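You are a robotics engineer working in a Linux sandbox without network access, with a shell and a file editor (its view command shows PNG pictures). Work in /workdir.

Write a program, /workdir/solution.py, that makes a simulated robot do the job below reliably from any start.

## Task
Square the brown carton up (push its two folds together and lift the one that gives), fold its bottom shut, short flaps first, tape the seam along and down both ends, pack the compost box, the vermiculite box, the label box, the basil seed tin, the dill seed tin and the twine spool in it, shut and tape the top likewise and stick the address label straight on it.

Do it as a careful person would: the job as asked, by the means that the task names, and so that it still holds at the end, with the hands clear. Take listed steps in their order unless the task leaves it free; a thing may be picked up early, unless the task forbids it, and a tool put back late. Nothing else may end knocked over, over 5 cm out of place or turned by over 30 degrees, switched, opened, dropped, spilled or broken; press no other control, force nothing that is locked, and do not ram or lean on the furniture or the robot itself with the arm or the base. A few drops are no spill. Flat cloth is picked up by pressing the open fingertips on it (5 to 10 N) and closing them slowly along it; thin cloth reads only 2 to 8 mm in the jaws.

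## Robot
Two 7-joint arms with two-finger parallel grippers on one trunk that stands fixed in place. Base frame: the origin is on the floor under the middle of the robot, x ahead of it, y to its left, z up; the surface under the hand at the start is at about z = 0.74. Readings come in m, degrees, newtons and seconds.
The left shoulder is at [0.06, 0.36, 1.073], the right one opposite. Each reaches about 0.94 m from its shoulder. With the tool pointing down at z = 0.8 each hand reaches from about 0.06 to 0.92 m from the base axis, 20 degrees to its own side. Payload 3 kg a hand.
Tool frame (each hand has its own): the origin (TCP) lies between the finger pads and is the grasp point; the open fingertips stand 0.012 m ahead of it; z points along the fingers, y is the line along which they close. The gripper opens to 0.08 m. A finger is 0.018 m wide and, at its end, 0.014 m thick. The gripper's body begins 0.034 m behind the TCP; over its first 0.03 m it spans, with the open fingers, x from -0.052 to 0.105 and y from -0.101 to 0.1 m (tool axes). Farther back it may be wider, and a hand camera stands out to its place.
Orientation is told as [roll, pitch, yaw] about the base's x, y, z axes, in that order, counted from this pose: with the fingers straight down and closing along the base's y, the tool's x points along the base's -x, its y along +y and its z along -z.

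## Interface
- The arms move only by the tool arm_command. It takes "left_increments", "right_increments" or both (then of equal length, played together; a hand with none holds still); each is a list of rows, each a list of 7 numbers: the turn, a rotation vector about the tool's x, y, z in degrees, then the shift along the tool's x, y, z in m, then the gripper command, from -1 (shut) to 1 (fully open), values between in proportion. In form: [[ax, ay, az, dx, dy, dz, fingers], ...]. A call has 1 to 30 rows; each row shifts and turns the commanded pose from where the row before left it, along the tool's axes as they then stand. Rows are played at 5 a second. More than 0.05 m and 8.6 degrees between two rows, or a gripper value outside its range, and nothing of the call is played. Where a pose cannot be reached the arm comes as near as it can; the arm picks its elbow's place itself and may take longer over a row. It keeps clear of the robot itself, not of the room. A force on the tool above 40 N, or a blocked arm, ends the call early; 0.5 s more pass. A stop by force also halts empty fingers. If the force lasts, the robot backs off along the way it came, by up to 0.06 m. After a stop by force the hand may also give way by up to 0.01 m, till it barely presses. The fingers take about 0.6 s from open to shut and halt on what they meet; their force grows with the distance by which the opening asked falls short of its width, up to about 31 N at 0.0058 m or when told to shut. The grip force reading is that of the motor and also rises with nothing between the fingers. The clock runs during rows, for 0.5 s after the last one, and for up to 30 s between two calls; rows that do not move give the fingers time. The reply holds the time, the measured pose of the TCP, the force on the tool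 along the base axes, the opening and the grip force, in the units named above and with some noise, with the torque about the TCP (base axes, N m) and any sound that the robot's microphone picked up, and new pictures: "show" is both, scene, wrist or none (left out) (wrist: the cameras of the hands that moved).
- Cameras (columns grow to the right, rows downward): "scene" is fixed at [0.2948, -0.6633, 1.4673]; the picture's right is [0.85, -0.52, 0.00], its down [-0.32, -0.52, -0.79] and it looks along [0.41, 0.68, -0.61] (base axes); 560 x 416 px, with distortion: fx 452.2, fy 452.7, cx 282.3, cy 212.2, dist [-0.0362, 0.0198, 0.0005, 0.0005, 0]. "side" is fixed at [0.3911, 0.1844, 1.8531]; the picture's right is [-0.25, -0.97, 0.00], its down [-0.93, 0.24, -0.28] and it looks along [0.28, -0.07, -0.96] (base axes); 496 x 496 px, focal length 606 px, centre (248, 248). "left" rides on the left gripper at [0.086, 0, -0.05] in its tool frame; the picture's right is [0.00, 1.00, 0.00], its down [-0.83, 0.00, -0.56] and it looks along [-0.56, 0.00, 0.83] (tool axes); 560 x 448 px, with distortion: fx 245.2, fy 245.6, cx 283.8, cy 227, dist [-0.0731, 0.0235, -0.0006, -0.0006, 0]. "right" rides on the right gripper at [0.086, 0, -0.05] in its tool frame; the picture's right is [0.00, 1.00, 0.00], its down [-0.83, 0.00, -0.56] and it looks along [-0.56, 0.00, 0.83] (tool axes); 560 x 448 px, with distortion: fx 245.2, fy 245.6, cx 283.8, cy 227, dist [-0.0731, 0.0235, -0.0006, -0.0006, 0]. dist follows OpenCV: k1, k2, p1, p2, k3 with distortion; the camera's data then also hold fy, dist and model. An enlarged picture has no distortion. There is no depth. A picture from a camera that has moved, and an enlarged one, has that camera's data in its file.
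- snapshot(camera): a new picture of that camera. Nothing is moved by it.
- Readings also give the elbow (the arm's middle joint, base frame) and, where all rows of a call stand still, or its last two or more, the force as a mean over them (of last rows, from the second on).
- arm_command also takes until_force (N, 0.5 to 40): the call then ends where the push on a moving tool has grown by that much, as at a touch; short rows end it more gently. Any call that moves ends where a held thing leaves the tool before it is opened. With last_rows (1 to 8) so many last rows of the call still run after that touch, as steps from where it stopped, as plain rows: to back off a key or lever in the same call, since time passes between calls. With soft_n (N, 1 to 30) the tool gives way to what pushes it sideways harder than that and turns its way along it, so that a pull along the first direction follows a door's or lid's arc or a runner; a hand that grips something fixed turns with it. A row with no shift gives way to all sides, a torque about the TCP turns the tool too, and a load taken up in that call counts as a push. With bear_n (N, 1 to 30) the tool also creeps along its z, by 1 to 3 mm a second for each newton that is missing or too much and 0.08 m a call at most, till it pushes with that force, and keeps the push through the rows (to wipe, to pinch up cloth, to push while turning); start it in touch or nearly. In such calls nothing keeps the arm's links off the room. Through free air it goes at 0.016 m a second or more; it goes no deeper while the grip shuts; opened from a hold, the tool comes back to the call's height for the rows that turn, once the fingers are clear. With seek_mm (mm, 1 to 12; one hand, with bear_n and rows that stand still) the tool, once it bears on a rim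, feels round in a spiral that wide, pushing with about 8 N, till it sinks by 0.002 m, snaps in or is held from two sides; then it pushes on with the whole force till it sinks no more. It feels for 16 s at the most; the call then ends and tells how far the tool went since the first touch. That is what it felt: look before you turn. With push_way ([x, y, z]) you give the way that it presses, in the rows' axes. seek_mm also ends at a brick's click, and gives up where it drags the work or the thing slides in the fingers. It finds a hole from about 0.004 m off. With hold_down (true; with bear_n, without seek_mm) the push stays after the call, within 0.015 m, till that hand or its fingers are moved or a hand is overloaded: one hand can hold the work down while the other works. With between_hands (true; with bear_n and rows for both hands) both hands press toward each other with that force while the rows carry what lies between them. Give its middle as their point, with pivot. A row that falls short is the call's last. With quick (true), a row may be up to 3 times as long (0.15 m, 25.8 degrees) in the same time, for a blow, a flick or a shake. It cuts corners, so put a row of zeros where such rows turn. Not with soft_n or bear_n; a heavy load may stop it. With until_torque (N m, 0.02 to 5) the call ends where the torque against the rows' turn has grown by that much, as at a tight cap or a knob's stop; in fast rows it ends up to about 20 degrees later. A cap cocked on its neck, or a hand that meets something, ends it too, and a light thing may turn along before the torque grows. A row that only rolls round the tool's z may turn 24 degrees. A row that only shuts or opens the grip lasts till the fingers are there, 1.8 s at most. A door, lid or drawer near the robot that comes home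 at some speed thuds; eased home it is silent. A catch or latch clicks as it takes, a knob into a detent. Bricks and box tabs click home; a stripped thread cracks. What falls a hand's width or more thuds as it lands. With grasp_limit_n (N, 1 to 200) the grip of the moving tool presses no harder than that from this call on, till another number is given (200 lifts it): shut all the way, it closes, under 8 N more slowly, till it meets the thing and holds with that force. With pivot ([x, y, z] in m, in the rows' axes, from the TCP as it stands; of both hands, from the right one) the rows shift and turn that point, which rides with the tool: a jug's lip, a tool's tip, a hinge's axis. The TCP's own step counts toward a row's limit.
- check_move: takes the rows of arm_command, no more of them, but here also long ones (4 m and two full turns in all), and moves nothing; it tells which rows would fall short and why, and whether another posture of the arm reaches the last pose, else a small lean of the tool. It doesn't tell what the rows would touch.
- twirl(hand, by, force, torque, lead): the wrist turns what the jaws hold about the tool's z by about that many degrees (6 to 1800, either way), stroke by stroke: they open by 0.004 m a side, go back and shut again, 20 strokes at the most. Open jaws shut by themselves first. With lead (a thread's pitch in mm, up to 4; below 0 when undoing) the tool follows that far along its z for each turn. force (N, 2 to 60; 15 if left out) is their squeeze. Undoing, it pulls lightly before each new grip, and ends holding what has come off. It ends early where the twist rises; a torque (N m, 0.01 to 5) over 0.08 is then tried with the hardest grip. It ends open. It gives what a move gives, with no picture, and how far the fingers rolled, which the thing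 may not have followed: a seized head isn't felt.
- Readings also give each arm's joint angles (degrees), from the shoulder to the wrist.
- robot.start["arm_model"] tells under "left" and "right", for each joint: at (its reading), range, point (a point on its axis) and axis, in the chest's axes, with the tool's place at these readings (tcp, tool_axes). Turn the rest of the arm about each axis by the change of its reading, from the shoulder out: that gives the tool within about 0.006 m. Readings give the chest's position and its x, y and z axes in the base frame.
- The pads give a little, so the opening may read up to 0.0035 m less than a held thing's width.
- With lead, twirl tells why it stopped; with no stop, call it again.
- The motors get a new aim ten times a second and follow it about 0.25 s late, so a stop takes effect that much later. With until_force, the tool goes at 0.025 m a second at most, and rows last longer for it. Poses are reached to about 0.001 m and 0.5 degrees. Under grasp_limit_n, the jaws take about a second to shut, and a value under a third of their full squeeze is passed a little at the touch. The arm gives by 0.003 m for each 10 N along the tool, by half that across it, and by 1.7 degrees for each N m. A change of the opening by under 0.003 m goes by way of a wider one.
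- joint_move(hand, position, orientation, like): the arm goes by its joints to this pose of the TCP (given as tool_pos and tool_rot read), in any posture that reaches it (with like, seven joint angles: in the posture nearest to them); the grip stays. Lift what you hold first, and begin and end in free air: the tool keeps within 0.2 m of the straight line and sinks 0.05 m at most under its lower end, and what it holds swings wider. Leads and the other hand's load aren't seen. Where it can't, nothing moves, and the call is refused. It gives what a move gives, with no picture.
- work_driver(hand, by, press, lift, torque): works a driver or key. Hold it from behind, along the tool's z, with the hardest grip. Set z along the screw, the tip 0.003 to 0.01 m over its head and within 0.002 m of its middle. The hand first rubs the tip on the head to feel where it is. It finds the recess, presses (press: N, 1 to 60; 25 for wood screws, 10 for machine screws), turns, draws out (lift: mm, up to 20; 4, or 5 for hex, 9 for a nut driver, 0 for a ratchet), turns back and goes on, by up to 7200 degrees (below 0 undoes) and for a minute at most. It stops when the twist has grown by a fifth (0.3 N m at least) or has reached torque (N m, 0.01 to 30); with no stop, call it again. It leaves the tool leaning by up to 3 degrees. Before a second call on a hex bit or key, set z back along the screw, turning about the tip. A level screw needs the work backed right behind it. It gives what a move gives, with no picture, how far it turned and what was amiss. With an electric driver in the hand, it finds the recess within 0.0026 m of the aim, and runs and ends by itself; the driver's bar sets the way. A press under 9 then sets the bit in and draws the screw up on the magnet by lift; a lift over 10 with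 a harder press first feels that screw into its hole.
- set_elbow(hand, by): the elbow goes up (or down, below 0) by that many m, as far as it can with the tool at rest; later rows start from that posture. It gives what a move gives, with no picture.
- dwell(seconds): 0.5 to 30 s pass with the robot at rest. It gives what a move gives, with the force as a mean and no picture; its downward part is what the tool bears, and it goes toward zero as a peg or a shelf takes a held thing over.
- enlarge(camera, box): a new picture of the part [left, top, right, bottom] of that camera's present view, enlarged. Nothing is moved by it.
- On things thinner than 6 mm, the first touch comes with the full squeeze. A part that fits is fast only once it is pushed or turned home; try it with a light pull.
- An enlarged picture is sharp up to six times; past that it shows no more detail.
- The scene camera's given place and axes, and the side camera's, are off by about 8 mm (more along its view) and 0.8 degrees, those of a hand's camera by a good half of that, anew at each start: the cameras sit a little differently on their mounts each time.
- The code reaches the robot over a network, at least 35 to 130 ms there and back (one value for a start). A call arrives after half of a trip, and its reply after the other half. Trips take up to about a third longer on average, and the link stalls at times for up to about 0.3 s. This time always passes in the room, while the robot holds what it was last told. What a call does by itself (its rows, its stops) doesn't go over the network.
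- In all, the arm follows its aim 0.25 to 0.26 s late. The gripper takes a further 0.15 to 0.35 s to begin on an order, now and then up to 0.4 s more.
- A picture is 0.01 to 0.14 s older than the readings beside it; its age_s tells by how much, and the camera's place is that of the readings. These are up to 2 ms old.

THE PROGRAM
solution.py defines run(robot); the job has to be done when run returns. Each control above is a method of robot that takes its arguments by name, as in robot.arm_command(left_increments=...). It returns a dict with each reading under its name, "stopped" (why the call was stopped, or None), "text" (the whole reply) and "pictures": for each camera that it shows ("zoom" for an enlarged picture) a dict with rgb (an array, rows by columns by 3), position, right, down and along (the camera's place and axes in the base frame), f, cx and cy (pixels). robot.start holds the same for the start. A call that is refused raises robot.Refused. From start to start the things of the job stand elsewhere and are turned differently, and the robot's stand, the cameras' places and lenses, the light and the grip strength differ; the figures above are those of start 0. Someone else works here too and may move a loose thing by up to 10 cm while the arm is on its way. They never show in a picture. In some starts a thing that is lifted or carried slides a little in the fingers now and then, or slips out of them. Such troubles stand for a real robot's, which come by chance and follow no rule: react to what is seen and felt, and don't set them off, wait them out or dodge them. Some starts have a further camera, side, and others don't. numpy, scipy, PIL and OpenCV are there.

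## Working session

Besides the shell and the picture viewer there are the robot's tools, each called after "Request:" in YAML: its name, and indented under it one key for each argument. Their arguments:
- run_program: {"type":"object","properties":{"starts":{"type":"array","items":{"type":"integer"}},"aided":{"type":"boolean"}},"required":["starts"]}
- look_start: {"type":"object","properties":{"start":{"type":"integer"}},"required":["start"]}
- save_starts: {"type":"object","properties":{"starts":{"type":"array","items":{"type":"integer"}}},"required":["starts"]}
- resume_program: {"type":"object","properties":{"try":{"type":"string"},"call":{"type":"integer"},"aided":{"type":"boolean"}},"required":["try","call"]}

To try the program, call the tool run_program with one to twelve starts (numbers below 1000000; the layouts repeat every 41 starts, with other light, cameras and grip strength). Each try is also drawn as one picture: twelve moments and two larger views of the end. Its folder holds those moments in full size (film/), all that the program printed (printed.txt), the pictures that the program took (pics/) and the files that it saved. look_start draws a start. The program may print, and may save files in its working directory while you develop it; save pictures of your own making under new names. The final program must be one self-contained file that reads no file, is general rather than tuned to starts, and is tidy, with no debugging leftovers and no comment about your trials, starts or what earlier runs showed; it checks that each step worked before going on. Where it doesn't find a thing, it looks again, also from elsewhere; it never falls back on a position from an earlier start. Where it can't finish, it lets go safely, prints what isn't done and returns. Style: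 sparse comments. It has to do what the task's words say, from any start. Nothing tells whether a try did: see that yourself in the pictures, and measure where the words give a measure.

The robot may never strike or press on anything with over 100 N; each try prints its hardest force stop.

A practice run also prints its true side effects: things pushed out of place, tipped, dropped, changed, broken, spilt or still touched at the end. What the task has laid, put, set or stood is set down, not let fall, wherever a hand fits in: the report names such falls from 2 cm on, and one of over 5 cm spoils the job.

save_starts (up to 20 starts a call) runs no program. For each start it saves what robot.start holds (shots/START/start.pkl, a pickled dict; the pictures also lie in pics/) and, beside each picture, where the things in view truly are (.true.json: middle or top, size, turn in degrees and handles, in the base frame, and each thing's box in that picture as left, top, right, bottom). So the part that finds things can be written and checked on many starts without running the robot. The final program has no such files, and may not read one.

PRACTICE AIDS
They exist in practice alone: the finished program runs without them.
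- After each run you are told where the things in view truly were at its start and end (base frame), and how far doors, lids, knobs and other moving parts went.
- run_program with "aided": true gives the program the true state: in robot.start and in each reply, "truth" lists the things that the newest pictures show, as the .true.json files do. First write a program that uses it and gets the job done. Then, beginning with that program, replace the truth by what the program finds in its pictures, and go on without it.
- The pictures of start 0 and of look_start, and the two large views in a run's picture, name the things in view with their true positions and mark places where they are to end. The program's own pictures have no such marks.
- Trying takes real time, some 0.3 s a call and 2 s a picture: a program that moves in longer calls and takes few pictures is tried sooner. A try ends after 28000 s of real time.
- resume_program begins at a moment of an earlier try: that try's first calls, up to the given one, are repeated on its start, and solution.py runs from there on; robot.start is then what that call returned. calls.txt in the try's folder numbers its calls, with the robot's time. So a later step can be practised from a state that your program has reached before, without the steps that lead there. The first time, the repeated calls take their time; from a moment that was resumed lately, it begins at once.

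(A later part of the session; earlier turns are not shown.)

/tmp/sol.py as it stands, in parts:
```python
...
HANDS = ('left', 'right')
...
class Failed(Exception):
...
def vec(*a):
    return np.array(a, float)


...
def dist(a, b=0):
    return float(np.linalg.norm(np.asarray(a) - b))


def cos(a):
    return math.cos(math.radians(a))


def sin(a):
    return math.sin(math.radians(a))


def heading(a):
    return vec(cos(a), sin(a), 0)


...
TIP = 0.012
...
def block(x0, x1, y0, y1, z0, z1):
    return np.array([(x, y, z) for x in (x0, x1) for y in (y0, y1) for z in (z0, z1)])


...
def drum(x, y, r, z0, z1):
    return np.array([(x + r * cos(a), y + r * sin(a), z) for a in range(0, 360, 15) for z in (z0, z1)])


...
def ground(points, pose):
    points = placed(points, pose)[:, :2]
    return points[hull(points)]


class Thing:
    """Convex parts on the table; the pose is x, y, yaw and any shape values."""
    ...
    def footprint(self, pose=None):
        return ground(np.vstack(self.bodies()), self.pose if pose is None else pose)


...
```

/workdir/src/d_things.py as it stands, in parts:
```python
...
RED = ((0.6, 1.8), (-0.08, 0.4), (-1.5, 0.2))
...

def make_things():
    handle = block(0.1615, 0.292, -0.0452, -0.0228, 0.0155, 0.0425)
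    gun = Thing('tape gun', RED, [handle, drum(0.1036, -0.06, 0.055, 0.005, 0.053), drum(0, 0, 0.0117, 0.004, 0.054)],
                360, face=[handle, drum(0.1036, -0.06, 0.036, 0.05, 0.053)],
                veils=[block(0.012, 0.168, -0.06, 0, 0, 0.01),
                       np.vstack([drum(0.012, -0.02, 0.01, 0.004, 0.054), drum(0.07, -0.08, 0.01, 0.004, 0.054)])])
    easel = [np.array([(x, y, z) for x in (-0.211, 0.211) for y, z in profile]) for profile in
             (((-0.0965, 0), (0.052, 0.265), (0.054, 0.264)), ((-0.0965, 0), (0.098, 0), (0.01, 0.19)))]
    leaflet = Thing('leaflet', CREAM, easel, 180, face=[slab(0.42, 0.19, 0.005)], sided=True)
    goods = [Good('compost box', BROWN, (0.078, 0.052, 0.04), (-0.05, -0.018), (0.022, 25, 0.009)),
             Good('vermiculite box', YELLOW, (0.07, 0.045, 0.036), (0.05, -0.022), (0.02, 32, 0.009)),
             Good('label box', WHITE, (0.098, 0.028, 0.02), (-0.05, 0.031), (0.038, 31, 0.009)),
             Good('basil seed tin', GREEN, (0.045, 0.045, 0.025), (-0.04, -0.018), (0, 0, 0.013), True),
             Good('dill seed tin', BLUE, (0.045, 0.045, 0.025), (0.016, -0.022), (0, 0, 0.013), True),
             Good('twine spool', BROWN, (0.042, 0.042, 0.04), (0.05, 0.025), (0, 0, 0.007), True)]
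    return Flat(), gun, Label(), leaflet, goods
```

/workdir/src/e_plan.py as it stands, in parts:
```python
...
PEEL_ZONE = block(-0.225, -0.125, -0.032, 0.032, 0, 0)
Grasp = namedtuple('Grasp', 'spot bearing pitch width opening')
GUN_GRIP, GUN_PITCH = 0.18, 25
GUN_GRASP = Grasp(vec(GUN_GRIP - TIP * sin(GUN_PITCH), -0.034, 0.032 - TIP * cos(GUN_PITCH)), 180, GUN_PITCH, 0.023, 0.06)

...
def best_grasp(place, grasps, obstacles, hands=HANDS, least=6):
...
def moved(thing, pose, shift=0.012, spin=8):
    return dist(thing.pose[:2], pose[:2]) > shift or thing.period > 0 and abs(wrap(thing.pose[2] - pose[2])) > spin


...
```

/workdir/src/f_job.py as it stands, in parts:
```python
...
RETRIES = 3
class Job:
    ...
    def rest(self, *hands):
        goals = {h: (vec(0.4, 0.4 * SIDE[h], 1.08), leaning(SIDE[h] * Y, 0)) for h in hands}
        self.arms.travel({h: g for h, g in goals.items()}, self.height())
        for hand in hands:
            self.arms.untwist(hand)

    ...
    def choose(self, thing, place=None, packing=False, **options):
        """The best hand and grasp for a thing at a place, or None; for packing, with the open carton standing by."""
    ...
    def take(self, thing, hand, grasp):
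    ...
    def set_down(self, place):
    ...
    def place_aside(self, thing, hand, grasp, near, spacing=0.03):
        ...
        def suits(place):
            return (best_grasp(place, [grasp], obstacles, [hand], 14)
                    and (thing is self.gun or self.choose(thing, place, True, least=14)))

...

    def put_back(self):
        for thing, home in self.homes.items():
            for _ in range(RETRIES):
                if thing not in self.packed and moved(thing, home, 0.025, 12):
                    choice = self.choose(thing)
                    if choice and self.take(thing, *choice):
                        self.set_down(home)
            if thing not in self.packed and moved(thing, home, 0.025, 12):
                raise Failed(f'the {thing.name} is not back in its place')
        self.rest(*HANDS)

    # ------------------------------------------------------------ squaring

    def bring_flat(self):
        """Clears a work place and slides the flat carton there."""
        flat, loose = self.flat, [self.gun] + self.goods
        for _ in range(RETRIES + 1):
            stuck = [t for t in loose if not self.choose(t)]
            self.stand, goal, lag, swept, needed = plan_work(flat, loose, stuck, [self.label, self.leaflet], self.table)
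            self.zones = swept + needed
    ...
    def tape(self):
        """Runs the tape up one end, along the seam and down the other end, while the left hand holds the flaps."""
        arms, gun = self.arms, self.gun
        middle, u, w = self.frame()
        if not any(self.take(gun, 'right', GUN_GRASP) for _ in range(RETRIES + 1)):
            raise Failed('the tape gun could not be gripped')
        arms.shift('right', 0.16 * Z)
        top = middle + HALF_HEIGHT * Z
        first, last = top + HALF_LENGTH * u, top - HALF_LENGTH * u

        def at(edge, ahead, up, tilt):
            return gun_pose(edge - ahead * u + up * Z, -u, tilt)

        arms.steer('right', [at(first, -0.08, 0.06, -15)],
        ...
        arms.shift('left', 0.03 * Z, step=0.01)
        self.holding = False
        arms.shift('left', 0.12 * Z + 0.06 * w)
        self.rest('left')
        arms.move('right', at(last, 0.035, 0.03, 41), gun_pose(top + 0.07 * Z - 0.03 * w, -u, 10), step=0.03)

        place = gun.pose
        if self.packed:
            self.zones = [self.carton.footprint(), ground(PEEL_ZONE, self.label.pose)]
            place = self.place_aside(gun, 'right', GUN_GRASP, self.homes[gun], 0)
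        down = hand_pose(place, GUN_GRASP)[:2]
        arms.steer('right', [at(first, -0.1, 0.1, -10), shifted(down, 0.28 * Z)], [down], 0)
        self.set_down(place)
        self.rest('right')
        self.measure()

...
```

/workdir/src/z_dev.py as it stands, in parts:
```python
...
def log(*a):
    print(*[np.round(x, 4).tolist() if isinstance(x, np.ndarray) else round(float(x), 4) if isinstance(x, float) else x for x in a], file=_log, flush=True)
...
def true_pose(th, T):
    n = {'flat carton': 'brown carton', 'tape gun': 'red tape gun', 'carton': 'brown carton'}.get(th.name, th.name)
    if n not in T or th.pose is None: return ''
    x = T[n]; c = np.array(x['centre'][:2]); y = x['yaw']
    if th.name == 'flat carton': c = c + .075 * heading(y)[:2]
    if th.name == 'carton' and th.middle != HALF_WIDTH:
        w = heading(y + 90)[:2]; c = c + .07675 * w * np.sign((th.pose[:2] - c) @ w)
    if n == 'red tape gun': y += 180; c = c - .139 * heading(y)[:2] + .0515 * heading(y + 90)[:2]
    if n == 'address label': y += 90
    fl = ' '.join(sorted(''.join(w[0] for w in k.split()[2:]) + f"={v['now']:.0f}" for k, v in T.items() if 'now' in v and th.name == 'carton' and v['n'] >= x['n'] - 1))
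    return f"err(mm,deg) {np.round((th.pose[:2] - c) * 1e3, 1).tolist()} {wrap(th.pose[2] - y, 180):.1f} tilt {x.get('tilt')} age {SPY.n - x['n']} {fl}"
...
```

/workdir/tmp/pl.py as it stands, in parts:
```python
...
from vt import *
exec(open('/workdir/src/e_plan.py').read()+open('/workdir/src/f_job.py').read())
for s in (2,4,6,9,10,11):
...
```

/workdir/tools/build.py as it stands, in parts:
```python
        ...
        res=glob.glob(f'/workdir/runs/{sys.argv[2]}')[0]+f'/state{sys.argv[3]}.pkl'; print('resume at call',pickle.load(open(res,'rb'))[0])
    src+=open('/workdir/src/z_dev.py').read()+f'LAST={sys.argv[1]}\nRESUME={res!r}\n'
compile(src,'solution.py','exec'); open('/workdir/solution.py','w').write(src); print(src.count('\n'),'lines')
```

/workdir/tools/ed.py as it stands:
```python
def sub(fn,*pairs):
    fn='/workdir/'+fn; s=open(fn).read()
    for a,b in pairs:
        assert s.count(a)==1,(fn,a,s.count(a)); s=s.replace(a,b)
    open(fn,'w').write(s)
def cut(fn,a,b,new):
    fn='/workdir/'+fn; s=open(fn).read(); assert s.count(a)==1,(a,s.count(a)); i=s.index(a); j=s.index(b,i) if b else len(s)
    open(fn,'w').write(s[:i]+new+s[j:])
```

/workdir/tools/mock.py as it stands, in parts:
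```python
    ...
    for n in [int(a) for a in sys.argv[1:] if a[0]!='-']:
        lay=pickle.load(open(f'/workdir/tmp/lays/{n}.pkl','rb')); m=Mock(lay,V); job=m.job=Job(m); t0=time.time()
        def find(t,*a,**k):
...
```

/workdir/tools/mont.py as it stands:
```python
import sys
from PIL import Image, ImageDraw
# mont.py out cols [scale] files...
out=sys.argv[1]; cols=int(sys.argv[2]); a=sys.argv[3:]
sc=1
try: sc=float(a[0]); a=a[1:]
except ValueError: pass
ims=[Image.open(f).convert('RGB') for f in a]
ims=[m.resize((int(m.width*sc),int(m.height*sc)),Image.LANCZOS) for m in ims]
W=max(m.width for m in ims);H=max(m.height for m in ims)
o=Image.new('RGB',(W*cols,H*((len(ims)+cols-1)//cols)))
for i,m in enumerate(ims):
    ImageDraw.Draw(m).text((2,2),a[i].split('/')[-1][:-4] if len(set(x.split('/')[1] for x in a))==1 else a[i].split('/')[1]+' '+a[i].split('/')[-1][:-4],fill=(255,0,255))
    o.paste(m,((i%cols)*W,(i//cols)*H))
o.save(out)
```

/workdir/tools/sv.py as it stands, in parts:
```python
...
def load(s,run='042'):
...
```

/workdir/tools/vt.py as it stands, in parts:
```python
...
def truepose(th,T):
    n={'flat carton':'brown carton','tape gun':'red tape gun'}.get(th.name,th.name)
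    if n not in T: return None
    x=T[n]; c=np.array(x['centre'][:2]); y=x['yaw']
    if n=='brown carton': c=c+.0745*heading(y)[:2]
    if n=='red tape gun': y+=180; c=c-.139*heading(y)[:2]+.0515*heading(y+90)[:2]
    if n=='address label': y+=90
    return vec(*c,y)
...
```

```bash
cd /workdir; PYTHONPATH=tools python3 - <<'E'
from ed import *
cut('src/d_things.py',"    handle = block(0.1615","    easel = ","""    handle, roll, roller, hub, plate, guide = (part - GUN_MIDDLE for part in (
        block(0.1615, 0.292, -0.0452, -0.0228, 0.0155, 0.0425), drum(0.1036, -0.06, 0.055, 0.005, 0.053),
        drum(0, 0, 0.0117, 0.004, 0.054), drum(0.1036, -0.06, 0.036, 0.05, 0.053), block(0.012, 0.168, -0.06, 0, 0, 0.01),
        np.vstack([drum(0.012, -0.02, 0.01, 0.004, 0.054), drum(0.07, -0.08, 0.01, 0.004, 0.054)])))
    gun = Thing('tape gun', RED, [handle, roll, roller], 360, face=[handle, hub], veils=[plate, guide])
""")
sub('src/d_things.py',("def make_things():","GUN_MIDDLE = vec(0.139, -0.0515, 0)  # from the roller, whose x runs toward the handle's end\n\n\ndef make_things():"))
sub('src/e_plan.py',("GUN_GRASP = Grasp(vec(GUN_GRIP - TIP * sin(GUN_PITCH), -0.034, 0.032 - TIP * cos(GUN_PITCH)), 180, GUN_PITCH, 0.023, 0.06)",
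"GUN_GRASP = Grasp(vec(GUN_GRIP - TIP * sin(GUN_PITCH), -0.034, 0.032 - TIP * cos(GUN_PITCH)) - GUN_MIDDLE,\n                  180, GUN_PITCH, 0.023, 0.06)"))
cut('src/f_job.py',"    def put_back(self):","    # ------------------------------------------------------------ squaring","""    def put_back(self):
        self.zones = []
        for thing, home in self.homes.items():
            for _ in range(RETRIES):
                choice = thing not in self.packed and moved(thing, home, 0.032, 20) and self.choose(thing)
                if choice and self.take(thing, *choice):
                    self.set_down(self.place_aside(thing, *choice, home, 0.006))
            if thing not in self.packed and moved(thing, home, 0.045, 28):
                raise Failed(f'the {thing.name} is not back in its place')
        self.rest(*HANDS)

""")
sub('src/f_job.py',("place = self.place_aside(gun, 'right', GUN_GRASP, self.homes[gun], 0)","place = self.place_aside(gun, 'right', GUN_GRASP, self.homes[gun], 0.006)"),
("self.zones = [self.carton.footprint(), ground(PEEL_ZONE, self.label.pose)]","self.zones = [ground(PEEL_ZONE, self.label.pose)]"),
("""            return (best_grasp(place, [grasp], obstacles, [hand], 14)
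""","""            return (best_grasp(place, [grasp], obstacles, [hand], 6 if dist(place, self.homes[thing]) < 0.04 else 14)
"""))
sub('src/z_dev.py',("y += 180; c = c - .139 * heading(y)[:2] + .0515 * heading(y + 90)[:2]","y += 180"))
sub('tools/vt.py',("y+=180; c=c-.139*heading(y)[:2]+.0515*heading(y+90)[:2]","y+=180"))
import pickle,numpy as np
for n in range(1,13):
    l,t=pickle.load(open(f'tmp/lays/{n}.pkl','rb')); p=l['tape gun']; a=np.radians(p[2]); p[:2]+=.139*np.array([np.cos(a),np.sin(a)])-.0515*np.array([-np.sin(a),np.cos(a)]); pickle.dump((l,t),open(f'tmp/lays/{n}.pkl','wb'))
E
python3 tools/mock.py 3 9 10 | grep -v JUMP; python3 tools/vt.py 3 9 | cut -c1-130; python3 tools/build.py 12
```

```text
3 done 384 calls 810 s; cpu 10
     65 square_up:1283 left hand near vermiculite box 0.006 
9 done 382 calls 807 s; cpu 9
     70 stand_up:1347>tumble:1326 right hand near address label 0.005 
     375 put_back:1203>set_down:1117 GUN near carton 0.007 
10 done 400 calls 836 s; cpu 9
     120 tape:1452><genexpr>:1452>take:1094 right hand near address label 0.007 
     121 tape:1452><genexpr>:1452>take:1095 right hand near address label 0.007 
     160 tape:1508>set_down:1119 right hand near address label 0.007 
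     233 pack:1522>pack_one:1533>take:1094 right ARM near carton -0.015 
     234 pack:1522>pack_one:1533>take:1095 right ARM near carton -0.015 
     395 put_back:1203>set_down:1119 right hand near address label 0.007 
marks [ 0.5   0.01  0.   -0.56  0.8   0.56]
3 5.8    flat  [ 0.5 -0.6 -0.3] 0.99 | tape  [-0.8 -1.4  0.3] 0.95 | addre [-0.1  1.2  0.5] 0.98 | leafl [-0.6  1.2  0.1] 0.96 | c
marks [ 0.56  0.01  0.   -0.73  0.71  0.52]
9 4.9    flat  [0.4 0.2 0.3] 0.93 | tape  [-0.4 -1.9  0.2] 0.94 | addre [1.  1.3 0.3] 0.99 | leafl None 0.97 | compo [ 0.2  0.6 -0
1708 lines
```

Request:
run_program:
  starts: [0,5,7,9]
  aided: true

```text
start 0: the program ran to its end; ended at 557 s after 306 calls; force stops 0; side effects: none; picture: runs/045_start0/film.png
truly, at the start (base frame, m): brown carton middle [0.634, 0.004, 0.742], turned -86.0 degrees; compost box middle [0.635, 0.193, 0.76], turned 109.0 degrees; brown carton inside top [0.589, 0.001, 0.818], turned -86.0 degrees; vermiculite box middle [0.852, 0.389, 0.758], turned -154.0 degrees; label box middle [0.634, 0.453, 0.75], turned -50.0 degrees; basil seed tin middle [0.6, 0.285, 0.752], turned -125.0 degrees; dill seed tin middle [0.766, 0.424, 0.752], turned 13.0 degrees; twine spool middle [0.725, 0.318, 0.76], turned -132.0 degrees; address label middle [0.89, -0.315, 0.815], turned -108.0 degrees; brown carton back wall middle [0.644, -0.146, 0.751], turned to 178.0 degrees (shut 90.0, open 0.0); brown carton back bottom flap middle [0.555, -0.151, 0.751], turned to 0.0 degrees (shut 90.0, open 0.0); brown carton right wall middle [0.646, -0.176, 0.744], turned to 2.0 degrees (shut 90.0, open 0.0); brown carton right bottom flap middle [0.561, -0.181, 0.744], turned to -0.0 degrees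 (shut 90.0, open 0.0); brown carton back top flap middle [0.732, -0.14, 0.751], turned to 0.0 degrees (shut 90.0, open 0.0); brown carton right top flap middle [0.73, -0.17, 0.744], turned to -0.0 degrees (shut 90.0, open 0.0); brown carton front bottom flap middle [0.545, -0.002, 0.742], turned to 0.0 degrees (shut 90.0, open 0.0)
truly, at the end (base frame, m): brown carton middle [0.524, 0.009, 0.792], turned -56.0 degrees; compost box middle [0.418, -0.005, 0.767], turned 125.0 degrees; brown carton inside top [0.46, -0.034, 0.748], turned -56.0 degrees; vermiculite box middle [0.47, -0.09, 0.765], turned -56.0 degrees; label box middle [0.475, -0.002, 0.756], turned 125.0 degrees; basil seed tin middle [0.424, -0.017, 0.8], turned 74.0 degrees; dill seed tin middle [0.448, -0.057, 0.794], turned 19.0 degrees; twine spool middle [0.513, -0.067, 0.774], turned -135.0 degrees; address label middle [0.89, -0.315, 0.815], turned -108.0 degrees; brown carton right top flap middle [0.503, -0.098, 0.863], turned to 51.0 degrees (shut 90.0, open 0.0); brown carton left top flap middle [0.417, 0.03, 0.863], turned to 50.7 degrees (shut 90.0, open 0.0); brown carton front top flap middle [0.554, 0.029, 0.855], turned to -72.5 degrees (shut 90.0, open 0.0); brown carton back top flap middle [0.366, -0.097, 0.854], turned to -73.0 degrees (shut 90.0, open 0.0); brown carton right wall middle [0.519, -0.123, 0.792], turned to 89.8 degrees (shut 90.0, open 0.0); brown carton left wall middle [0.401, 0.055, 0.792], turned to 89.8 degrees (shut 90.0, open 0.0); brown carton back wall middle [0.396, -0.077, 0.792], turned to 90.2 degrees (shut 90.0, open 0.0)
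truly, parts that move: brown carton back wall turns from 90 (shut) to 0 (open) degrees: 178 at the start, 46.8 to 178 on the way, 90.2 at the end; brown carton back bottom flap turns from 90 (shut) to 0 (open) degrees: 0 at the start, -69.4 to 90.3 on the way, 90 at the end; brown carton right wall turns from 90 (shut) to 0 (open) degrees: 2 at the start, 2 to 133.3 on the way, 89.8 at the end; brown carton right bottom flap turns from 90 (shut) to 0 (open) degrees: -0 at the start, -0 to 141.5 on the way, 89.7 at the end; brown carton back top flap turns from 90 (shut) to 0 (open) degrees: 0 at the start, -132.6 to 0.6 on the way, -73 at the end; brown carton right top flap turns from 90 (shut) to 0 (open) degrees: -0 at the start, -0 to 94.5 on the way, 51 at the end; brown carton front bottom flap turns from 90 (shut) to 0 (open) degrees: 0 at the start, -68.7 to 90.3 on the way, 90.1 at the end; brown carton left bottom flap turns from 90 (shut) to 0 (open) degrees: 0 at the start, 0 to 142.5 on the way, 89.7 at the end
the carton is not as it should be
FAILED shut its top Failed('the carton is not as it should be')

start 5: the program ran to its end; ended at 116 s after 70 calls; force stops 0; side effects: none; picture: runs/045_start5/film.png
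truly, at the start (base frame, m): brown carton middle [0.615, 0.093, 0.742], turned -123.0 degrees; compost box middle [0.553, 0.302, 0.76], turned 68.0 degrees; brown carton inside top [0.577, 0.117, 0.819], turned -123.0 degrees; vermiculite box middle [0.759, 0.279, 0.758], turned -174.0 degrees; label box middle [0.805, 0.406, 0.75], turned 3.0 degrees; basil seed tin middle [0.689, 0.479, 0.752], turned 44.0 degrees; dill seed tin middle [0.552, 0.437, 0.752], turned -117.0 degrees; twine spool middle [0.784, 0.521, 0.76], turned -145.0 degrees; address label middle [0.846, -0.278, 0.815], turned -107.0 degrees; brown carton back top flap middle [0.607, -0.082, 0.751], turned to 0.1 degrees (shut 90.0, open 0.0); brown carton back wall middle [0.533, -0.033, 0.751], turned to 178.0 degrees (shut 90.0, open 0.0); brown carton right wall middle [0.517, -0.058, 0.744], turned to 2.0 degrees (shut 90.0, open 0.0); brown carton front top flap middle [0.689, 0.044, 0.742], turned to 0.0 degrees (shut 90.0, open 0.0); brown carton left top flap middle [0.703, 0.071, 0.749], turned to 0.0 degrees (shut 90.0, open 0.0); brown carton left wall middle [0.631, 0.118, 0.749], turned to 2.0 degrees (shut 90.0, open 0.0); brown carton back bottom flap middle [0.459, 0.016, 0.751], turned to 0.0 degrees (shut 90.0, open 0.0)
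truly, at the end (base frame, m): brown carton middle [0.423, 0.003, 0.742], turned -89.0 degrees; compost box middle [0.553, 0.302, 0.76], turned 68.0 degrees; vermiculite box middle [0.759, 0.279, 0.758], turned -174.0 degrees; label box middle [0.805, 0.406, 0.75], turned 3.0 degrees; basil seed tin middle [0.689, 0.479, 0.752], turned 44.0 degrees; dill seed tin middle [0.552, 0.437, 0.752], turned -117.0 degrees; twine spool middle [0.784, 0.521, 0.76], turned -145.0 degrees; address label middle [0.846, -0.278, 0.815], turned -107.0 degrees; brown carton back wall middle [0.423, -0.001, 0.895], turned to 91.5 degrees (shut 90.0, open 0.0); brown carton left wall middle [0.422, 0.108, 0.819], turned to 88.5 degrees (shut 90.0, open 0.0); brown carton back bottom flap middle [0.334, -0.002, 0.895], turned to 0.0 degrees (shut 90.0, open 0.0); brown carton left bottom flap middle [0.337, 0.107, 0.819], turned to 0.0 degrees (shut 90.0, open 0.0); brown carton back top flap middle [0.511, 0.0, 0.895], turned to 0.1 degrees (shut 90.0, open 0.0); brown carton left top flap middle [0.507, 0.109, 0.819], turned to 0.0 degrees (shut 90.0, open 0.0); brown carton right wall middle [0.424, -0.106, 0.819], turned to 88.5 degrees (shut 90.0, open 0.0); brown carton front bottom flap middle [0.334, 0.002, 0.742], turned to 0.2 degrees (shut 90.0, open 0.0)
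truly, parts that move: brown carton back top flap turns from 90 (shut) to 0 (open) degrees: 0.1 at the start, 0.1 to 0.1 on the way, 0.1 at the end; brown carton back wall turns from 90 (shut) to 0 (open) degrees: 178 at the start, 46.7 to 178 on the way, 91.5 at the end; brown carton right wall turns from 90 (shut) to 0 (open) degrees: 2 at the start, 2 to 133.3 on the way, 88.5 at the end; brown carton front top flap turns from 90 (shut) to 0 (open) degrees: 0 at the start, 0 to 0.2 on the way, 0.2 at the end; brown carton left top flap turns from 90 (shut) to 0 (open) degrees: 0 at the start, 0 to 0 on the way, 0 at the end; brown carton left wall turns from 90 (shut) to 0 (open) degrees: 2 at the start, 2 to 88.5 on the way, 88.5 at the end; brown carton back bottom flap turns from 90 (shut) to 0 (open) degrees: 0 at the start, 0 to 0 on the way, 0 at the end; brown carton left bottom flap turns from 90 (shut) to 0 (open) degrees: 0 at the start, 0 to 0 on the way, 0 at the end
the left arm did not get into its posture
FAILED stand it on end Failed('the left arm did not get into its posture')

start 7: the program ran to its end; ended at 360 s after 193 calls; force stops 0; side effects: none; picture: runs/045_start7/film.png
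truly, at the start (base frame, m): brown carton middle [0.611, 0.082, 0.742], turned -98.0 degrees; compost box middle [0.471, 0.304, 0.76], turned 108.0 degrees; brown carton inside top [0.567, 0.088, 0.818], turned -98.0 degrees; vermiculite box middle [0.874, 0.296, 0.758], turned -1.0 degrees; label box middle [0.52, 0.45, 0.75], turned -28.0 degrees; basil seed tin middle [0.743, 0.433, 0.752], turned -117.0 degrees; dill seed tin middle [0.57, 0.265, 0.752], turned 75.0 degrees; twine spool middle [0.606, 0.375, 0.76], turned -169.0 degrees; address label middle [0.774, -0.361, 0.815], turned -75.0 degrees; brown carton back bottom flap middle [0.504, -0.055, 0.751], turned to 0.0 degrees (shut 90.0, open 0.0); brown carton back wall middle [0.592, -0.067, 0.751], turned to 178.0 degrees (shut 90.0, open 0.0); brown carton front bottom flap middle [0.523, 0.094, 0.742], turned to 0.0 degrees (shut 90.0, open 0.0); brown carton back top flap middle [0.68, -0.078, 0.751], turned to 0.0 degrees (shut 90.0, open 0.0); brown carton left bottom flap middle [0.531, 0.123, 0.748], turned to 0.0 degrees (shut 90.0, open 0.0); brown carton left wall middle [0.615, 0.112, 0.748], turned to 2.0 degrees (shut 90.0, open 0.0); brown carton front top flap middle [0.699, 0.07, 0.742], turned to 0.0 degrees (shut 90.0, open 0.0)
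truly, at the end (base frame, m): brown carton middle [0.387, -0.122, 0.866], turned -56.0 degrees; compost box middle [0.471, 0.304, 0.76], turned 108.0 degrees; vermiculite box middle [0.816, 0.311, 0.758], turned -1.0 degrees; label box middle [0.52, 0.45, 0.75], turned -28.0 degrees; basil seed tin middle [0.743, 0.433, 0.752], turned -117.0 degrees; dill seed tin middle [0.57, 0.265, 0.752], turned 75.0 degrees; twine spool middle [0.606, 0.375, 0.76], turned -169.0 degrees; address label middle [0.774, -0.361, 0.815], turned -75.0 degrees; red tape gun middle [0.587, -0.468, 0.769], turned -80.0 degrees; label feeder middle [0.8, -0.354, 0.777], turned -75.0 degrees; brown carton right wall middle [0.512, -0.17, 0.866], turned to 88.2 degrees (shut 90.0, open 0.0); brown carton right top flap middle [0.512, -0.17, 0.782], turned to 0.0 degrees (shut 90.0, open 0.0); brown carton right bottom flap middle [0.492, -0.138, 0.914], turned to 88.4 degrees (shut 90.0, open 0.0); bowl of vermiculite middle [0.73, -0.75, 0.875], turned -90.0 degrees; brown carton front top flap middle [0.388, -0.122, 0.778], turned to 0.8 degrees (shut 90.0, open 0.0); brown carton front bottom flap middle [0.413, -0.105, 0.94], turned to 52.6 degrees (shut 90.0, open 0.0)
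truly, parts that move: brown carton back bottom flap turns from 90 (shut) to 0 (open) degrees: 0 at the start, -69.8 to 90.3 on the way, 52.5 at the end; brown carton back wall turns from 90 (shut) to 0 (open) degrees: 178 at the start, 45.8 to 178 on the way, 91.8 at the end; brown carton front bottom flap turns from 90 (shut) to 0 (open) degrees: 0 at the start, -69.5 to 90.3 on the way, 52.6 at the end; brown carton back top flap turns from 90 (shut) to 0 (open) degrees: 0 at the start, -0.5 to 0.6 on the way, 0.6 at the end; brown carton left bottom flap turns from 90 (shut) to 0 (open) degrees: 0 at the start, 0 to 146.1 on the way, 88.4 at the end; brown carton left wall turns from 90 (shut) to 0 (open) degrees: 2 at the start, 2 to 134.2 on the way, 88.2 at the end; brown carton front top flap turns from 90 (shut) to 0 (open) degrees: 0 at the start, 0 to 1.9 on the way, 0.8 at the end; brown carton right bottom flap turns from 90 (shut) to 0 (open) degrees: -0 at the start, -0 to 146.3 on the way, 88.4 at the end
the right arm did not get into its posture
FAILED tape its bottom Failed('the right arm did not get into its posture')

start 9: the program ran to its end; ended at 89 s after 59 calls; force stops 2, the hardest at 40 N; side effects: kit gun is still touched; picture: runs/045_start9/film.png
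truly, at the start (base frame, m): brown carton middle [0.655, 0.029, 0.742], turned 163.0 degrees; compost box middle [0.48, 0.283, 0.76], turned -25.0 degrees; brown carton inside top [0.668, 0.071, 0.818], turned 163.0 degrees; vermiculite box middle [0.562, 0.397, 0.758], turned 34.0 degrees; label box middle [0.741, 0.434, 0.75], turned -97.0 degrees; basil seed tin middle [0.672, 0.252, 0.752], turned 76.0 degrees; dill seed tin middle [0.527, 0.51, 0.752], turned 123.0 degrees; twine spool middle [0.589, 0.299, 0.76], turned -178.0 degrees; address label middle [0.809, -0.262, 0.815], turned -63.0 degrees; brown carton right bottom flap middle [0.507, 0.161, 0.744], turned to -0.0 degrees (shut 90.0, open 0.0); brown carton back bottom flap middle [0.537, 0.157, 0.751], turned to 0.0 degrees (shut 90.0, open 0.0); brown carton back top flap middle [0.486, -0.014, 0.751], turned to 0.0 degrees (shut 90.0, open 0.0); brown carton front top flap middle [0.629, -0.057, 0.742], turned to 0.0 degrees (shut 90.0, open 0.0); brown carton left top flap middle [0.659, -0.061, 0.748], turned to 0.0 degrees (shut 90.0, open 0.0); brown carton right wall middle [0.482, 0.08, 0.744], turned to 2.0 degrees (shut 90.0, open 0.0); brown carton back wall middle [0.511, 0.071, 0.751], turned to 178.0 degrees (shut 90.0, open 0.0)
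truly, at the end (base frame, m): brown carton middle [0.512, -0.086, 0.742], turned 119.0 degrees; compost box middle [0.48, 0.283, 0.76], turned -25.0 degrees; brown carton inside top [0.551, -0.064, 0.818], turned 119.0 degrees; vermiculite box middle [0.562, 0.397, 0.758], turned 34.0 degrees; label box middle [0.741, 0.434, 0.75], turned -97.0 degrees; basil seed tin middle [0.672, 0.252, 0.752], turned 76.0 degrees; dill seed tin middle [0.527, 0.51, 0.752], turned 123.0 degrees; twine spool middle [0.589, 0.299, 0.76], turned -178.0 degrees; address label middle [0.809, -0.262, 0.815], turned -63.0 degrees; red tape gun middle [0.404, -0.461, 0.792], turned -82.0 degrees; brown carton left top flap middle [0.453, -0.154, 0.748], turned to 0.0 degrees (shut 90.0, open 0.0); brown carton front top flap middle [0.435, -0.129, 0.742], turned to 0.1 degrees (shut 90.0, open 0.0); brown carton left wall middle [0.527, -0.112, 0.748], turned to 2.0 degrees (shut 90.0, open 0.0); teaspoon middle [0.59, -0.7, 0.857], turned -15.0 degrees; brown carton left bottom flap middle [0.601, -0.071, 0.748], turned to 0.0 degrees (shut 90.0, open 0.0); brown carton back top flap middle [0.362, 0.002, 0.751], turned to 0.0 degrees (shut 90.0, open 0.0)
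truly, parts that move: brown carton right bottom flap turns from 90 (shut) to 0 (open) degrees: -0 at the start, -0 to -0 on the way, 0 at the end; brown carton back bottom flap turns from 90 (shut) to 0 (open) degrees: 0 at the start, 0 to 0 on the way, 0 at the end; brown carton back top flap turns from 90 (shut) to 0 (open) degrees: 0 at the start, 0 to 0 on the way, 0 at the end; brown carton front top flap turns from 90 (shut) to 0 (open) degrees: 0 at the start, 0 to 0.1 on the way, 0.1 at the end; brown carton left top flap turns from 90 (shut) to 0 (open) degrees: 0 at the start, 0 to 0 on the way, 0 at the end; brown carton right wall turns from 90 (shut) to 0 (open) degrees: 2 at the start, 2 to 2 on the way, 2 at the end; brown carton back wall turns from 90 (shut) to 0 (open) degrees: 178 at the start, 178 to 178 on the way, 178 at the end; brown carton left wall turns from 90 (shut) to 0 (open) degrees: 2 at the start, 2 to 2 on the way, 2 at the end
stopped in row 1 (right hand): the force on the tool passed its limit at 40 N (the readings are from after the stop)
FAILED make room Failed('stopped in row 2 (right hand): the force on the tool passed its limit at 40 N (the readings are from after the stop)')
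```

```bash
cd /workdir; cat > tools/lg.sh <<'E'
#!/bin/bash
# lg.sh RUN NLINES [skip]: tail of the log before FAILED, shortened
sed '/^FAILED/,$d' /workdir/runs/$1/log.txt | grep -v ' PIC ' | sed -E 's/ [a-z_<>:0-9]*>([a-z_]+:[0-9]+>[a-z_]+:[0-9]+>[a-z_]+:[0-9]+) / \1 /; s/the force on the tool changed by as much.*/touch/; s/\(the readings are.*//' | head -n -${3:-0} | tail -n $2 | cut -c1-230
E
chmod +x tools/lg.sh; tools/lg.sh 045_start5 9; echo; tools/lg.sh 045_start9 16; echo; tools/lg.sh 045_start7 62
```

```text
61 109.0 square_up:1288>measure:1058>travel:333 |l [0.425,0.203,1.116] F[-0.7,0.1,0.5] g0.080 q[-102,50,131,142,-28,70,-42] |r [0.421,-0.186,1.117] F[-1.0,-0.3,0.0] g0.080 q[18,-31,3,143,14,64,-75]
    follow carton True [0.4235, 0.0028, -89.4859, 1.9841, 0.0, 0.0, 0.0, 0.0] [0.97, 0.74] err(mm,deg) [0.5, -0.2] -0.5 tilt 0 age 0 bbf=0 btf=0 bw=92 ltf=0 lw=88 rbf=0 rtf=-0 rw=88
      cpu 0.3
===== 3 stand it on end call 63
64 111.0 attempt:1616>stand_up:1345>tumble:1323 |l [0.425,0.203,1.116] F[-0.3,0.1,-0.3] g0.020 q[-102,50,131,142,-28,70,-42] |r [0.421,-0.186,1.117] F[0.1,-0.2,-0.2] g0.020 q[18,-31,3,143,14,64,-75]
65 112.9 stand_up:1345>tumble:1325>steer:298 |l [0.407,0.172,1.007] F[0.5,-0.8,0.3] g0.020 q[-102,53,117,164,-69,36,-22]
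   REFUSED stand_up:1345>tumble:1325>steer:298 joint_move it found no way there; nothing moved
66 114.3 attempt:1620>let_go:1601 |l [0.408,0.172,1.057] F[0.2,0.0,-0.5] g0.020 q[-102,60,125,161,-61,46,-25]
67 115.6 attempt:1620>let_go:1601 |r [0.422,-0.187,1.167] F[0.6,-0.3,0.6] g0.020 q[18,-32,2,137,13,71,-74]

    follow tape gun True [0.3908, -0.4555, 79.954] [0.99, 0.94] err(mm,deg) [0.8, -0.5] 1.0 tilt 0 age 0 
46 70.4 clear_zones:1194>put_aside:1152>take:1093 |r [0.379,-0.412,0.836] F[-0.3,-0.4,0.4] g0.060 q[7,-2,-11,163,-52,33,-36]
47 73.6 clear_zones:1194>put_aside:1152>take:1094 |r [0.38,-0.412,0.77] F[-0.5,-0.1,-0.4] g0.060 q[10,14,-16,158,-64,24,-22]
48 75.6 put_aside:1152>take:1095>grip:277 |r [0.38,-0.412,0.77] F[-0.7,0.2,1.3] g0.022 q[10,14,-16,158,-65,23,-22]
49 77.0 clear_zones:1194>put_aside:1152>take:1099 |r [0.381,-0.411,0.842] F[1.0,0.2,-3.8] g0.022 q[10,-3,-14,163,-50,33,-38]
50 79.3 put_aside:1153>set_down:1117>travel:333 |r [0.382,-0.43,0.831] F[1.6,0.5,-0.9] g0.022 q[6,-1,-15,164,-69,27,-39]
51 80.3 clear_zones:1194>put_aside:1153>set_down:1118 |r [0.384,-0.43,0.8] F[-1.3,-0.5,21.2] g0.022 q[5,7,-16,161,-76,23,-31]
52 81.2 clear_zones:1194>put_aside:1153>set_down:1119 |r [0.383,-0.43,0.8] F[-0.2,0.5,-1.3] g0.022 q[5,7,-16,161,-76,24,-32] 
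      ! ["stopped in row 1 (right hand): touch
53 82.4 put_aside:1153>set_down:1121>grip:277 |r [0.384,-0.429,0.802] F[-0.5,3.8,6.3] g0.051 q[5,7,-16,161,-75,23,-32] 
      ! ['stopped in row 1 (right hand): the force on the tool passed its limit at 40 N 
54 83.8 attempt:1620>let_go:1601 |l [0.4,0.399,1.135] F[-0.2,-0.5,-0.2] g0.060 q[-20,-40,11,146,8,75,-104]
55 85.4 attempt:1620>let_go:1601 |r [0.384,-0.429,0.849] F[0.5,-0.6,-0.1] g0.060 q[6,-5,-15,165,-64,29,-45]
56 87.6 let_go:1605>set_down:1117>travel:333 |r [0.385,-0.429,0.834] F[-0.2,0.7,0.3] g0.060 q[4,-1,-15,164,-69,26,-40]
57 88.8 attempt:1620>let_go:1605>set_down:1118 |r [0.386,-0.431,0.799] F[0.2,2.2,0.8] g0.061 q[4,8,-15,160,-78,22,-31] 
      ! ['stopped in row 2 (right hand): the force on the tool passed its limit at 40 N 

      cpu 1.0
===== 5 tape its bottom call 133
134 253.2 take:1090>approach:1079>travel:333 |r [0.574,-0.42,0.852] F[0.9,0.0,0.7] g0.060 q[-121,-33,122,137,6,23,-98]
    follow tape gun True [0.5976, -0.4577, 98.7668] [0.99, 0.96] err(mm,deg) [-0.4, -0.7] -0.2 tilt 0 age 0 
136 254.1 attempt:1616>tape:1452><genexpr>:1452>take:1093 |r [0.574,-0.42,0.837] F[-0.1,0.8,0.0] g0.060 q[-123,-34,125,137,7,21,-98]
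137 257.3 attempt:1616>tape:1452><genexpr>:1452>take:1094 |r [0.574,-0.422,0.773] F[0.4,-0.1,0.5] g0.060 q[-132,-42,136,134,11,15,-98]
138 259.5 attempt:1616>tape:1452><genexpr>:1452>take:1095>grip:277 |r [0.574,-0.422,0.773] F[-0.1,-1.0,-0.1] g0.022 q[-132,-42,136,134,11,15,-98]
139 260.8 attempt:1616>tape:1452><genexpr>:1452>take:1099 |r [0.575,-0.42,0.844] F[0.8,-0.2,-3.9] g0.022 q[-123,-33,124,137,6,22,-98]
140 262.4 attempt:1616>tape:1454 |r [0.575,-0.421,1.004] F[-0.3,0.0,-5.2] g0.022 q[-88,-21,85,134,-5,43,-97]
   REFUSED attempt:1616>tape:1461>steer:298 joint_move it found no way there; nothing moved
   REFUSED attempt:1616>tape:1461>steer:298 joint_move it found no way there; nothing moved
   REFUSED attempt:1616>tape:1461>steer:298 joint_move it found no way there; nothing moved
   REFUSED attempt:1616>tape:1461>steer:298 joint_move it found no way there; nothing moved
   REFUSED attempt:1616>tape:1461>steer:298 joint_move it found no way there; nothing moved
   REFUSED attempt:1616>tape:1461>steer:298 joint_move it found no way there; nothing moved
141 265.3 attempt:1616>tape:1461>steer:298 |r [0.575,-0.353,1.061] F[0.0,0.3,-3.9] g0.022 q[-102,39,107,133,-37,53,-45]
142 267.0 attempt:1616>tape:1461>steer:298 |r [0.577,-0.293,1.11] F[0.0,-1.5,-4.9] g0.022 q[-99,64,105,141,-55,34,-8]
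143 268.6 attempt:1616>tape:1461>steer:298 |r [0.577,-0.259,1.139] F[-0.1,0.2,-4.6] g0.022 q[-96,68,101,143,-81,18,28]
144 269.7 attempt:1616>tape:1461>steer:298 |r [0.578,-0.251,1.146] F[-0.4,0.8,-3.7] g0.022 q[-95,63,99,142,-90,10,42]
145 272.1 attempt:1616>tape:1465 |r [0.549,-0.208,1.036] F[0.3,0.1,-3.5] g0.022 q[-88,77,88,145,-131,19,68]
146 274.7 attempt:1616>tape:1466 |r [0.539,-0.193,1.036] F[-0.4,0.1,-4.0] g0.022 q[-87,79,89,146,-133,22,70] 
      ! ["stopped in row 11 (right hand): touch
147 276.5 attempt:1616>tape:1470 |r [0.536,-0.189,1.035] F[3.0,-3.3,-4.0] g0.022 q[-87,80,89,147,-135,24,70]
148 279.4 attempt:1616>tape:1471 |r [0.536,-0.189,1.08] F[2.4,-2.9,-3.3] g0.022 q[-88,76,95,147,-125,23,68]
149 282.4 attempt:1616>tape:1472 |r [0.53,-0.18,1.096] F[0.2,-0.7,-5.1] g0.022 q[-88,75,98,148,-122,24,69]
150 283.8 attempt:1616>tape:1474>press:281 |r [0.529,-0.179,1.094] F[0.5,-0.4,1.7] g0.022 q[-88,76,98,148,-123,24,69]
151 287.7 attempt:1616>tape:1475>press:281 |r [0.497,-0.13,1.094] F[0.3,-1.1,2.4] g0.022 q[-83,78,100,151,-128,32,78]
152 289.1 attempt:1616>tape:1478 |l [0.386,0.034,0.95] F[-0.4,0.0,0.6] g0.080 q[-88,11,127,161,-17,-3,-2]
153 292.9 attempt:1616>tape:1479 |l [0.481,0.012,0.94] F[0.0,0.0,-1.2] g0.080 q[-39,63,81,115,-31,67,-89]
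154 295.2 tape:1482>hold_flaps:1408>press:281 |l [0.482,0.012,0.934] F[-3.5,2.0,16.7] g0.080 q[-39,64,80,115,-31,66,-90]
155 298.0 attempt:1616>tape:1487>press:281 |r [0.47,-0.091,1.103] F[1.2,-0.2,2.9] g0.022 q[-78,73,107,154,-129,41,81]
156 301.4 attempt:1616>tape:1487>press:281 |r [0.437,-0.04,1.112] F[0.1,-0.1,3.7] g0.022 q[-71,66,114,154,-126,52,83]
157 305.0 attempt:1616>tape:1487>press:281 |r [0.399,0.015,1.113] F[0.4,-1.5,3.5] g0.022 q[-60,56,118,152,-122,62,84]
158 308.5 attempt:1616>tape:1487>press:281 |r [0.361,0.072,1.106] F[0.1,-0.4,0.5] g0.022 q[-47,43,118,147,-116,70,83]
159 312.1 attempt:1616>tape:1487>press:281 |r [0.325,0.128,1.092] F[-0.4,0.9,3.6] g0.022 q[-31,27,110,139,-109,74,82]
160 319.4 attempt:1616>tape:1488 |r [0.279,0.194,1.023] F[-0.3,1.5,-4.6] g0.022 q[23,27,67,128,-109,91,69]
161 323.4 attempt:1616>tape:1488 |r [0.28,0.192,0.97] F[-0.2,-0.6,-3.2] g0.022 q[29,34,60,128,-114,95,72]
162 325.3 attempt:1616>tape:1492 |r [0.289,0.18,0.994] F[0.2,-0.2,-3.6] g0.022 q[19,28,68,131,-112,87,79]
163 327.5 attempt:1616>tape:1492 |r [0.303,0.16,1.014] F[0.4,-0.7,-3.8] g0.022 q[6,20,76,135,-109,76,87]
164 329.1 attempt:1616>tape:1492 |r [0.309,0.151,1.021] F[-0.9,0.3,-4.7] g0.022 q[-3,18,82,137,-108,71,90]
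165 330.4 attempt:1616>tape:1492 |r [0.315,0.142,1.028] F[-0.3,0.4,-3.8] g0.022 q[-12,15,89,138,-108,66,93]
166 331.8 attempt:1616>tape:1495 |r [0.296,0.168,1.024] F[0.3,-0.5,-4.6] g0.022 q[4,20,78,134,-107,73,88]
167 332.9 attempt:1616>tape:1496 |l [0.481,0.013,0.958] F[-0.1,-0.3,0.2] g0.080 q[-40,62,83,115,-30,68,-89]
168 334.1 attempt:1616>tape:1498 |l [0.531,0.045,1.079] F[0.2,1.0,-1.1] g0.080 q[-42,57,90,101,-23,84,-92]
169 336.5 tape:1499>rest:980>travel:333 |l [0.401,0.401,1.08] F[-0.4,0.0,0.3] g0.080 q[-123,64,130,149,-44,85,-57]
170 337.3 rest:982>untwist:337>steer:298 |l [0.4,0.401,1.08] F[0.2,-0.5,0.3] g0.080 q[-122,65,129,149,-45,87,-56]
171 340.3 attempt:1616>tape:1500 |r [0.406,-0.046,1.173] F[0.6,1.2,-4.1] g0.022 q[-71,70,126,156,-114,61,70]
172 342.7 attempt:1616>tape:1507>steer:298 |r [0.51,-0.17,1.184] F[-0.3,0.5,-4.6] g0.022 q[-95,65,116,148,-105,26,58]
173 344.4 attempt:1616>tape:1507>steer:298 |r [0.58,-0.262,1.185] F[0.3,-0.2,-3.7] g0.022 q[-100,61,108,142,-69,16,20]
174 345.9 attempt:1616>tape:1507>steer:298 |r [0.578,-0.306,1.148] F[-1.1,0.0,-4.2] g0.022 q[-100,61,112,136,-49,45,-16]
175 347.6 attempt:1616>tape:1507>steer:298 |r [0.576,-0.367,1.097] F[-0.4,0.7,-3.6] g0.022 q[-106,34,113,128,-35,60,-54]
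176 349.6 attempt:1616>tape:1507>steer:298 |r [0.575,-0.412,1.06] F[0.4,0.6,-4.0] g0.022 q[-107,18,111,128,-42,63,-70]
   REFUSED attempt:1616>tape:1507>steer:298 joint_move it found no way there; nothing moved
177 351.0 attempt:1620>let_go:1601 |l [0.4,0.401,1.131] F[-0.8,1.5,0.6] g0.080 q[-120,65,134,142,-41,93,-56]
178 352.5 attempt:1620>let_go:1601 |r [0.574,-0.412,1.11] F[0.1,0.7,-3.8] g0.022 q[-109,22,116,123,-43,72,-71]
179 354.7 let_go:1605>set_down:1117>travel:333 |r [0.574,-0.435,0.831] F[0.3,0.1,-3.7] g0.022 q[-131,-31,130,137,-5,20,-90]
180 355.6 attempt:1620>let_go:1605>set_down:1118 |r [0.573,-0.436,0.793] F[-0.1,-0.1,-3.6] g0.022 q[-136,-36,135,135,-2,16,-91]
181 356.7 attempt:1620>let_go:1605>set_down:1119 |r [0.573,-0.436,0.792] F[-0.7,0.9,-3.6] g0.022 q[-136,-37,136,135,-2,15,-90] 
      ! ["stopped in row 2 (right hand): touch
182 358.4 let_go:1605>set_down:1121>grip:277 |r [0.574,-0.436,0.792] F[-0.5,0.1,0.0] g0.060 q[-136,-37,136,135,-2,16,-91]
183 359.8 attempt:1620>let_go:1605>set_down:1123 |r [0.574,-0.437,0.862] F[0.2,-0.9,0.6] g0.060 q[-126,-27,124,137,-7,23,-91]
    follow tape gun True [0.5867, -0.4694, 99.891] [0.99, 0.95] err(mm,deg) [-0.3, -1.4] -0.1 tilt 0 age 0 
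```

```bash
cd /workdir; tools/lg.sh 045_start9 22 16 | cut -c1-170; python3 tools/mont.py tmp/a.png 3 0.75 $(ls runs/045_start9/film/*.png | tail -n 1) $(ls runs/045_start9/pics/*right.png | tail -n 3) $(ls runs/045_start7/film/*.png | sed -n '9,10p')
```

```text
24 35.5 bring_flat:1219>put_aside:1152>take:1094 |r [0.501,-0.257,0.771] F[-0.5,-0.3,-0.6] g0.060 q[20,24,-3,137,-48,32,-35]
25 38.1 put_aside:1152>take:1095>grip:277 |r [0.501,-0.257,0.771] F[-0.7,-0.6,2.9] g0.022 q[20,24,-2,137,-48,32,-36]
26 39.6 bring_flat:1219>put_aside:1152>take:1099 |r [0.501,-0.256,0.84] F[0.3,0.0,-4.0] g0.022 q[18,13,0,140,-41,39,-44]
27 43.1 put_aside:1153>set_down:1117>travel:333 |r [0.396,-0.421,0.831] F[-0.5,-0.2,-2.2] g0.022 q[1,0,-9,162,-68,27,-40]
28 44.1 bring_flat:1219>put_aside:1153>set_down:1118 |r [0.397,-0.42,0.8] F[-0.6,0.1,25.0] g0.022 q[1,8,-10,159,-76,24,-32]
29 45.0 bring_flat:1219>put_aside:1153>set_down:1119 |r [0.396,-0.42,0.799] F[-0.6,0.5,-1.1] g0.022 q[1,8,-9,159,-76,24,-32] 
      ! ["stopped in row 1 (right hand): touch
30 47.0 put_aside:1153>set_down:1121>grip:277 |r [0.396,-0.421,0.799] F[-0.2,-0.2,0.0] g0.060 q[1,8,-10,159,-77,23,-31]
31 48.4 bring_flat:1219>put_aside:1153>set_down:1123 |r [0.396,-0.421,0.867] F[-0.4,0.0,-0.6] g0.060 q[1,-8,-9,165,-59,30,-51]
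    follow tape gun True [0.3911, -0.4558, 79.7357] [0.99, 0.79] err(mm,deg) [1.1, -0.8] 0.7 tilt 0 age 0 
33 52.8 bring_flat:1221>approach:1079>travel:333 |l [0.467,0.083,0.872] F[0.1,0.3,0.2] g0.060 q[-6,14,38,139,-16,32,29] |r [0.698,0.02,0.877] F[-0.5,0.1,0.1] g0.060 q[24,
    follow flat carton True [0.5832, 0.0516, 163.6326] [0.85, 0.81] err(mm,deg) [-0.1, 0.6] 0.6 tilt 0 age 0 
36 54.5 attempt:1616>bring_flat:1222>drag:1158 |l [0.466,0.085,0.776] F[0.5,1.5,-0.5] g0.060 q[5,28,24,136,-33,22,42] |r [0.698,0.016,0.775] F[0.6,0.3,-0.1] g0.060 q[26,5
37 56.0 attempt:1616>bring_flat:1222>drag:1161 |l [0.466,0.085,0.762] F[-1.5,-0.6,2.0] g0.060 q[6,30,22,135,-35,20,43] 
      ! ["stopped in row 1 (left hand): touch
38 57.4 attempt:1616>bring_flat:1222>drag:1161 |r [0.698,0.016,0.764] F[0.1,-0.1,-0.1] g0.060 q[26,59,7,74,-8,48,-130] 
      ! ["stopped in row 1 (right hand): touch
39 60.6 attempt:1616>bring_flat:1222>drag:1163 |l [0.412,0.082,0.764] F[1.1,0.1,5.3] g0.060 q[2,28,29,142,-46,18,12] |r [0.529,-0.124,0.763] F[1.2,0.6,3.2] g0.060 q[28,30
40 62.2 attempt:1616>bring_flat:1222>drag:1164 |l [0.408,0.083,0.871] F[0.6,0.1,0.2] g0.060 q[-19,8,55,148,-15,28,-11] |r [0.528,-0.122,0.871] F[-0.8,-0.8,0.5] g0.060 q[2
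    follow flat carton True [0.4764, -0.0194, 119.3674] [0.8, 0.79] err(mm,deg) [0.7, 1.0] 0.4 tilt 0 age 0 
43 65.8 make_way:989>rest:980>travel:333 |l [0.399,0.398,1.085] F[-1.0,-0.5,-0.2] g0.060 q[-21,-39,12,152,9,67,-105]
44 69.3 take:1090>approach:1079>travel:333 |r [0.379,-0.412,0.851] F[-1.1,-0.3,0.7] g0.060 q[8,-5,-11,164,-49,35,-39]
```

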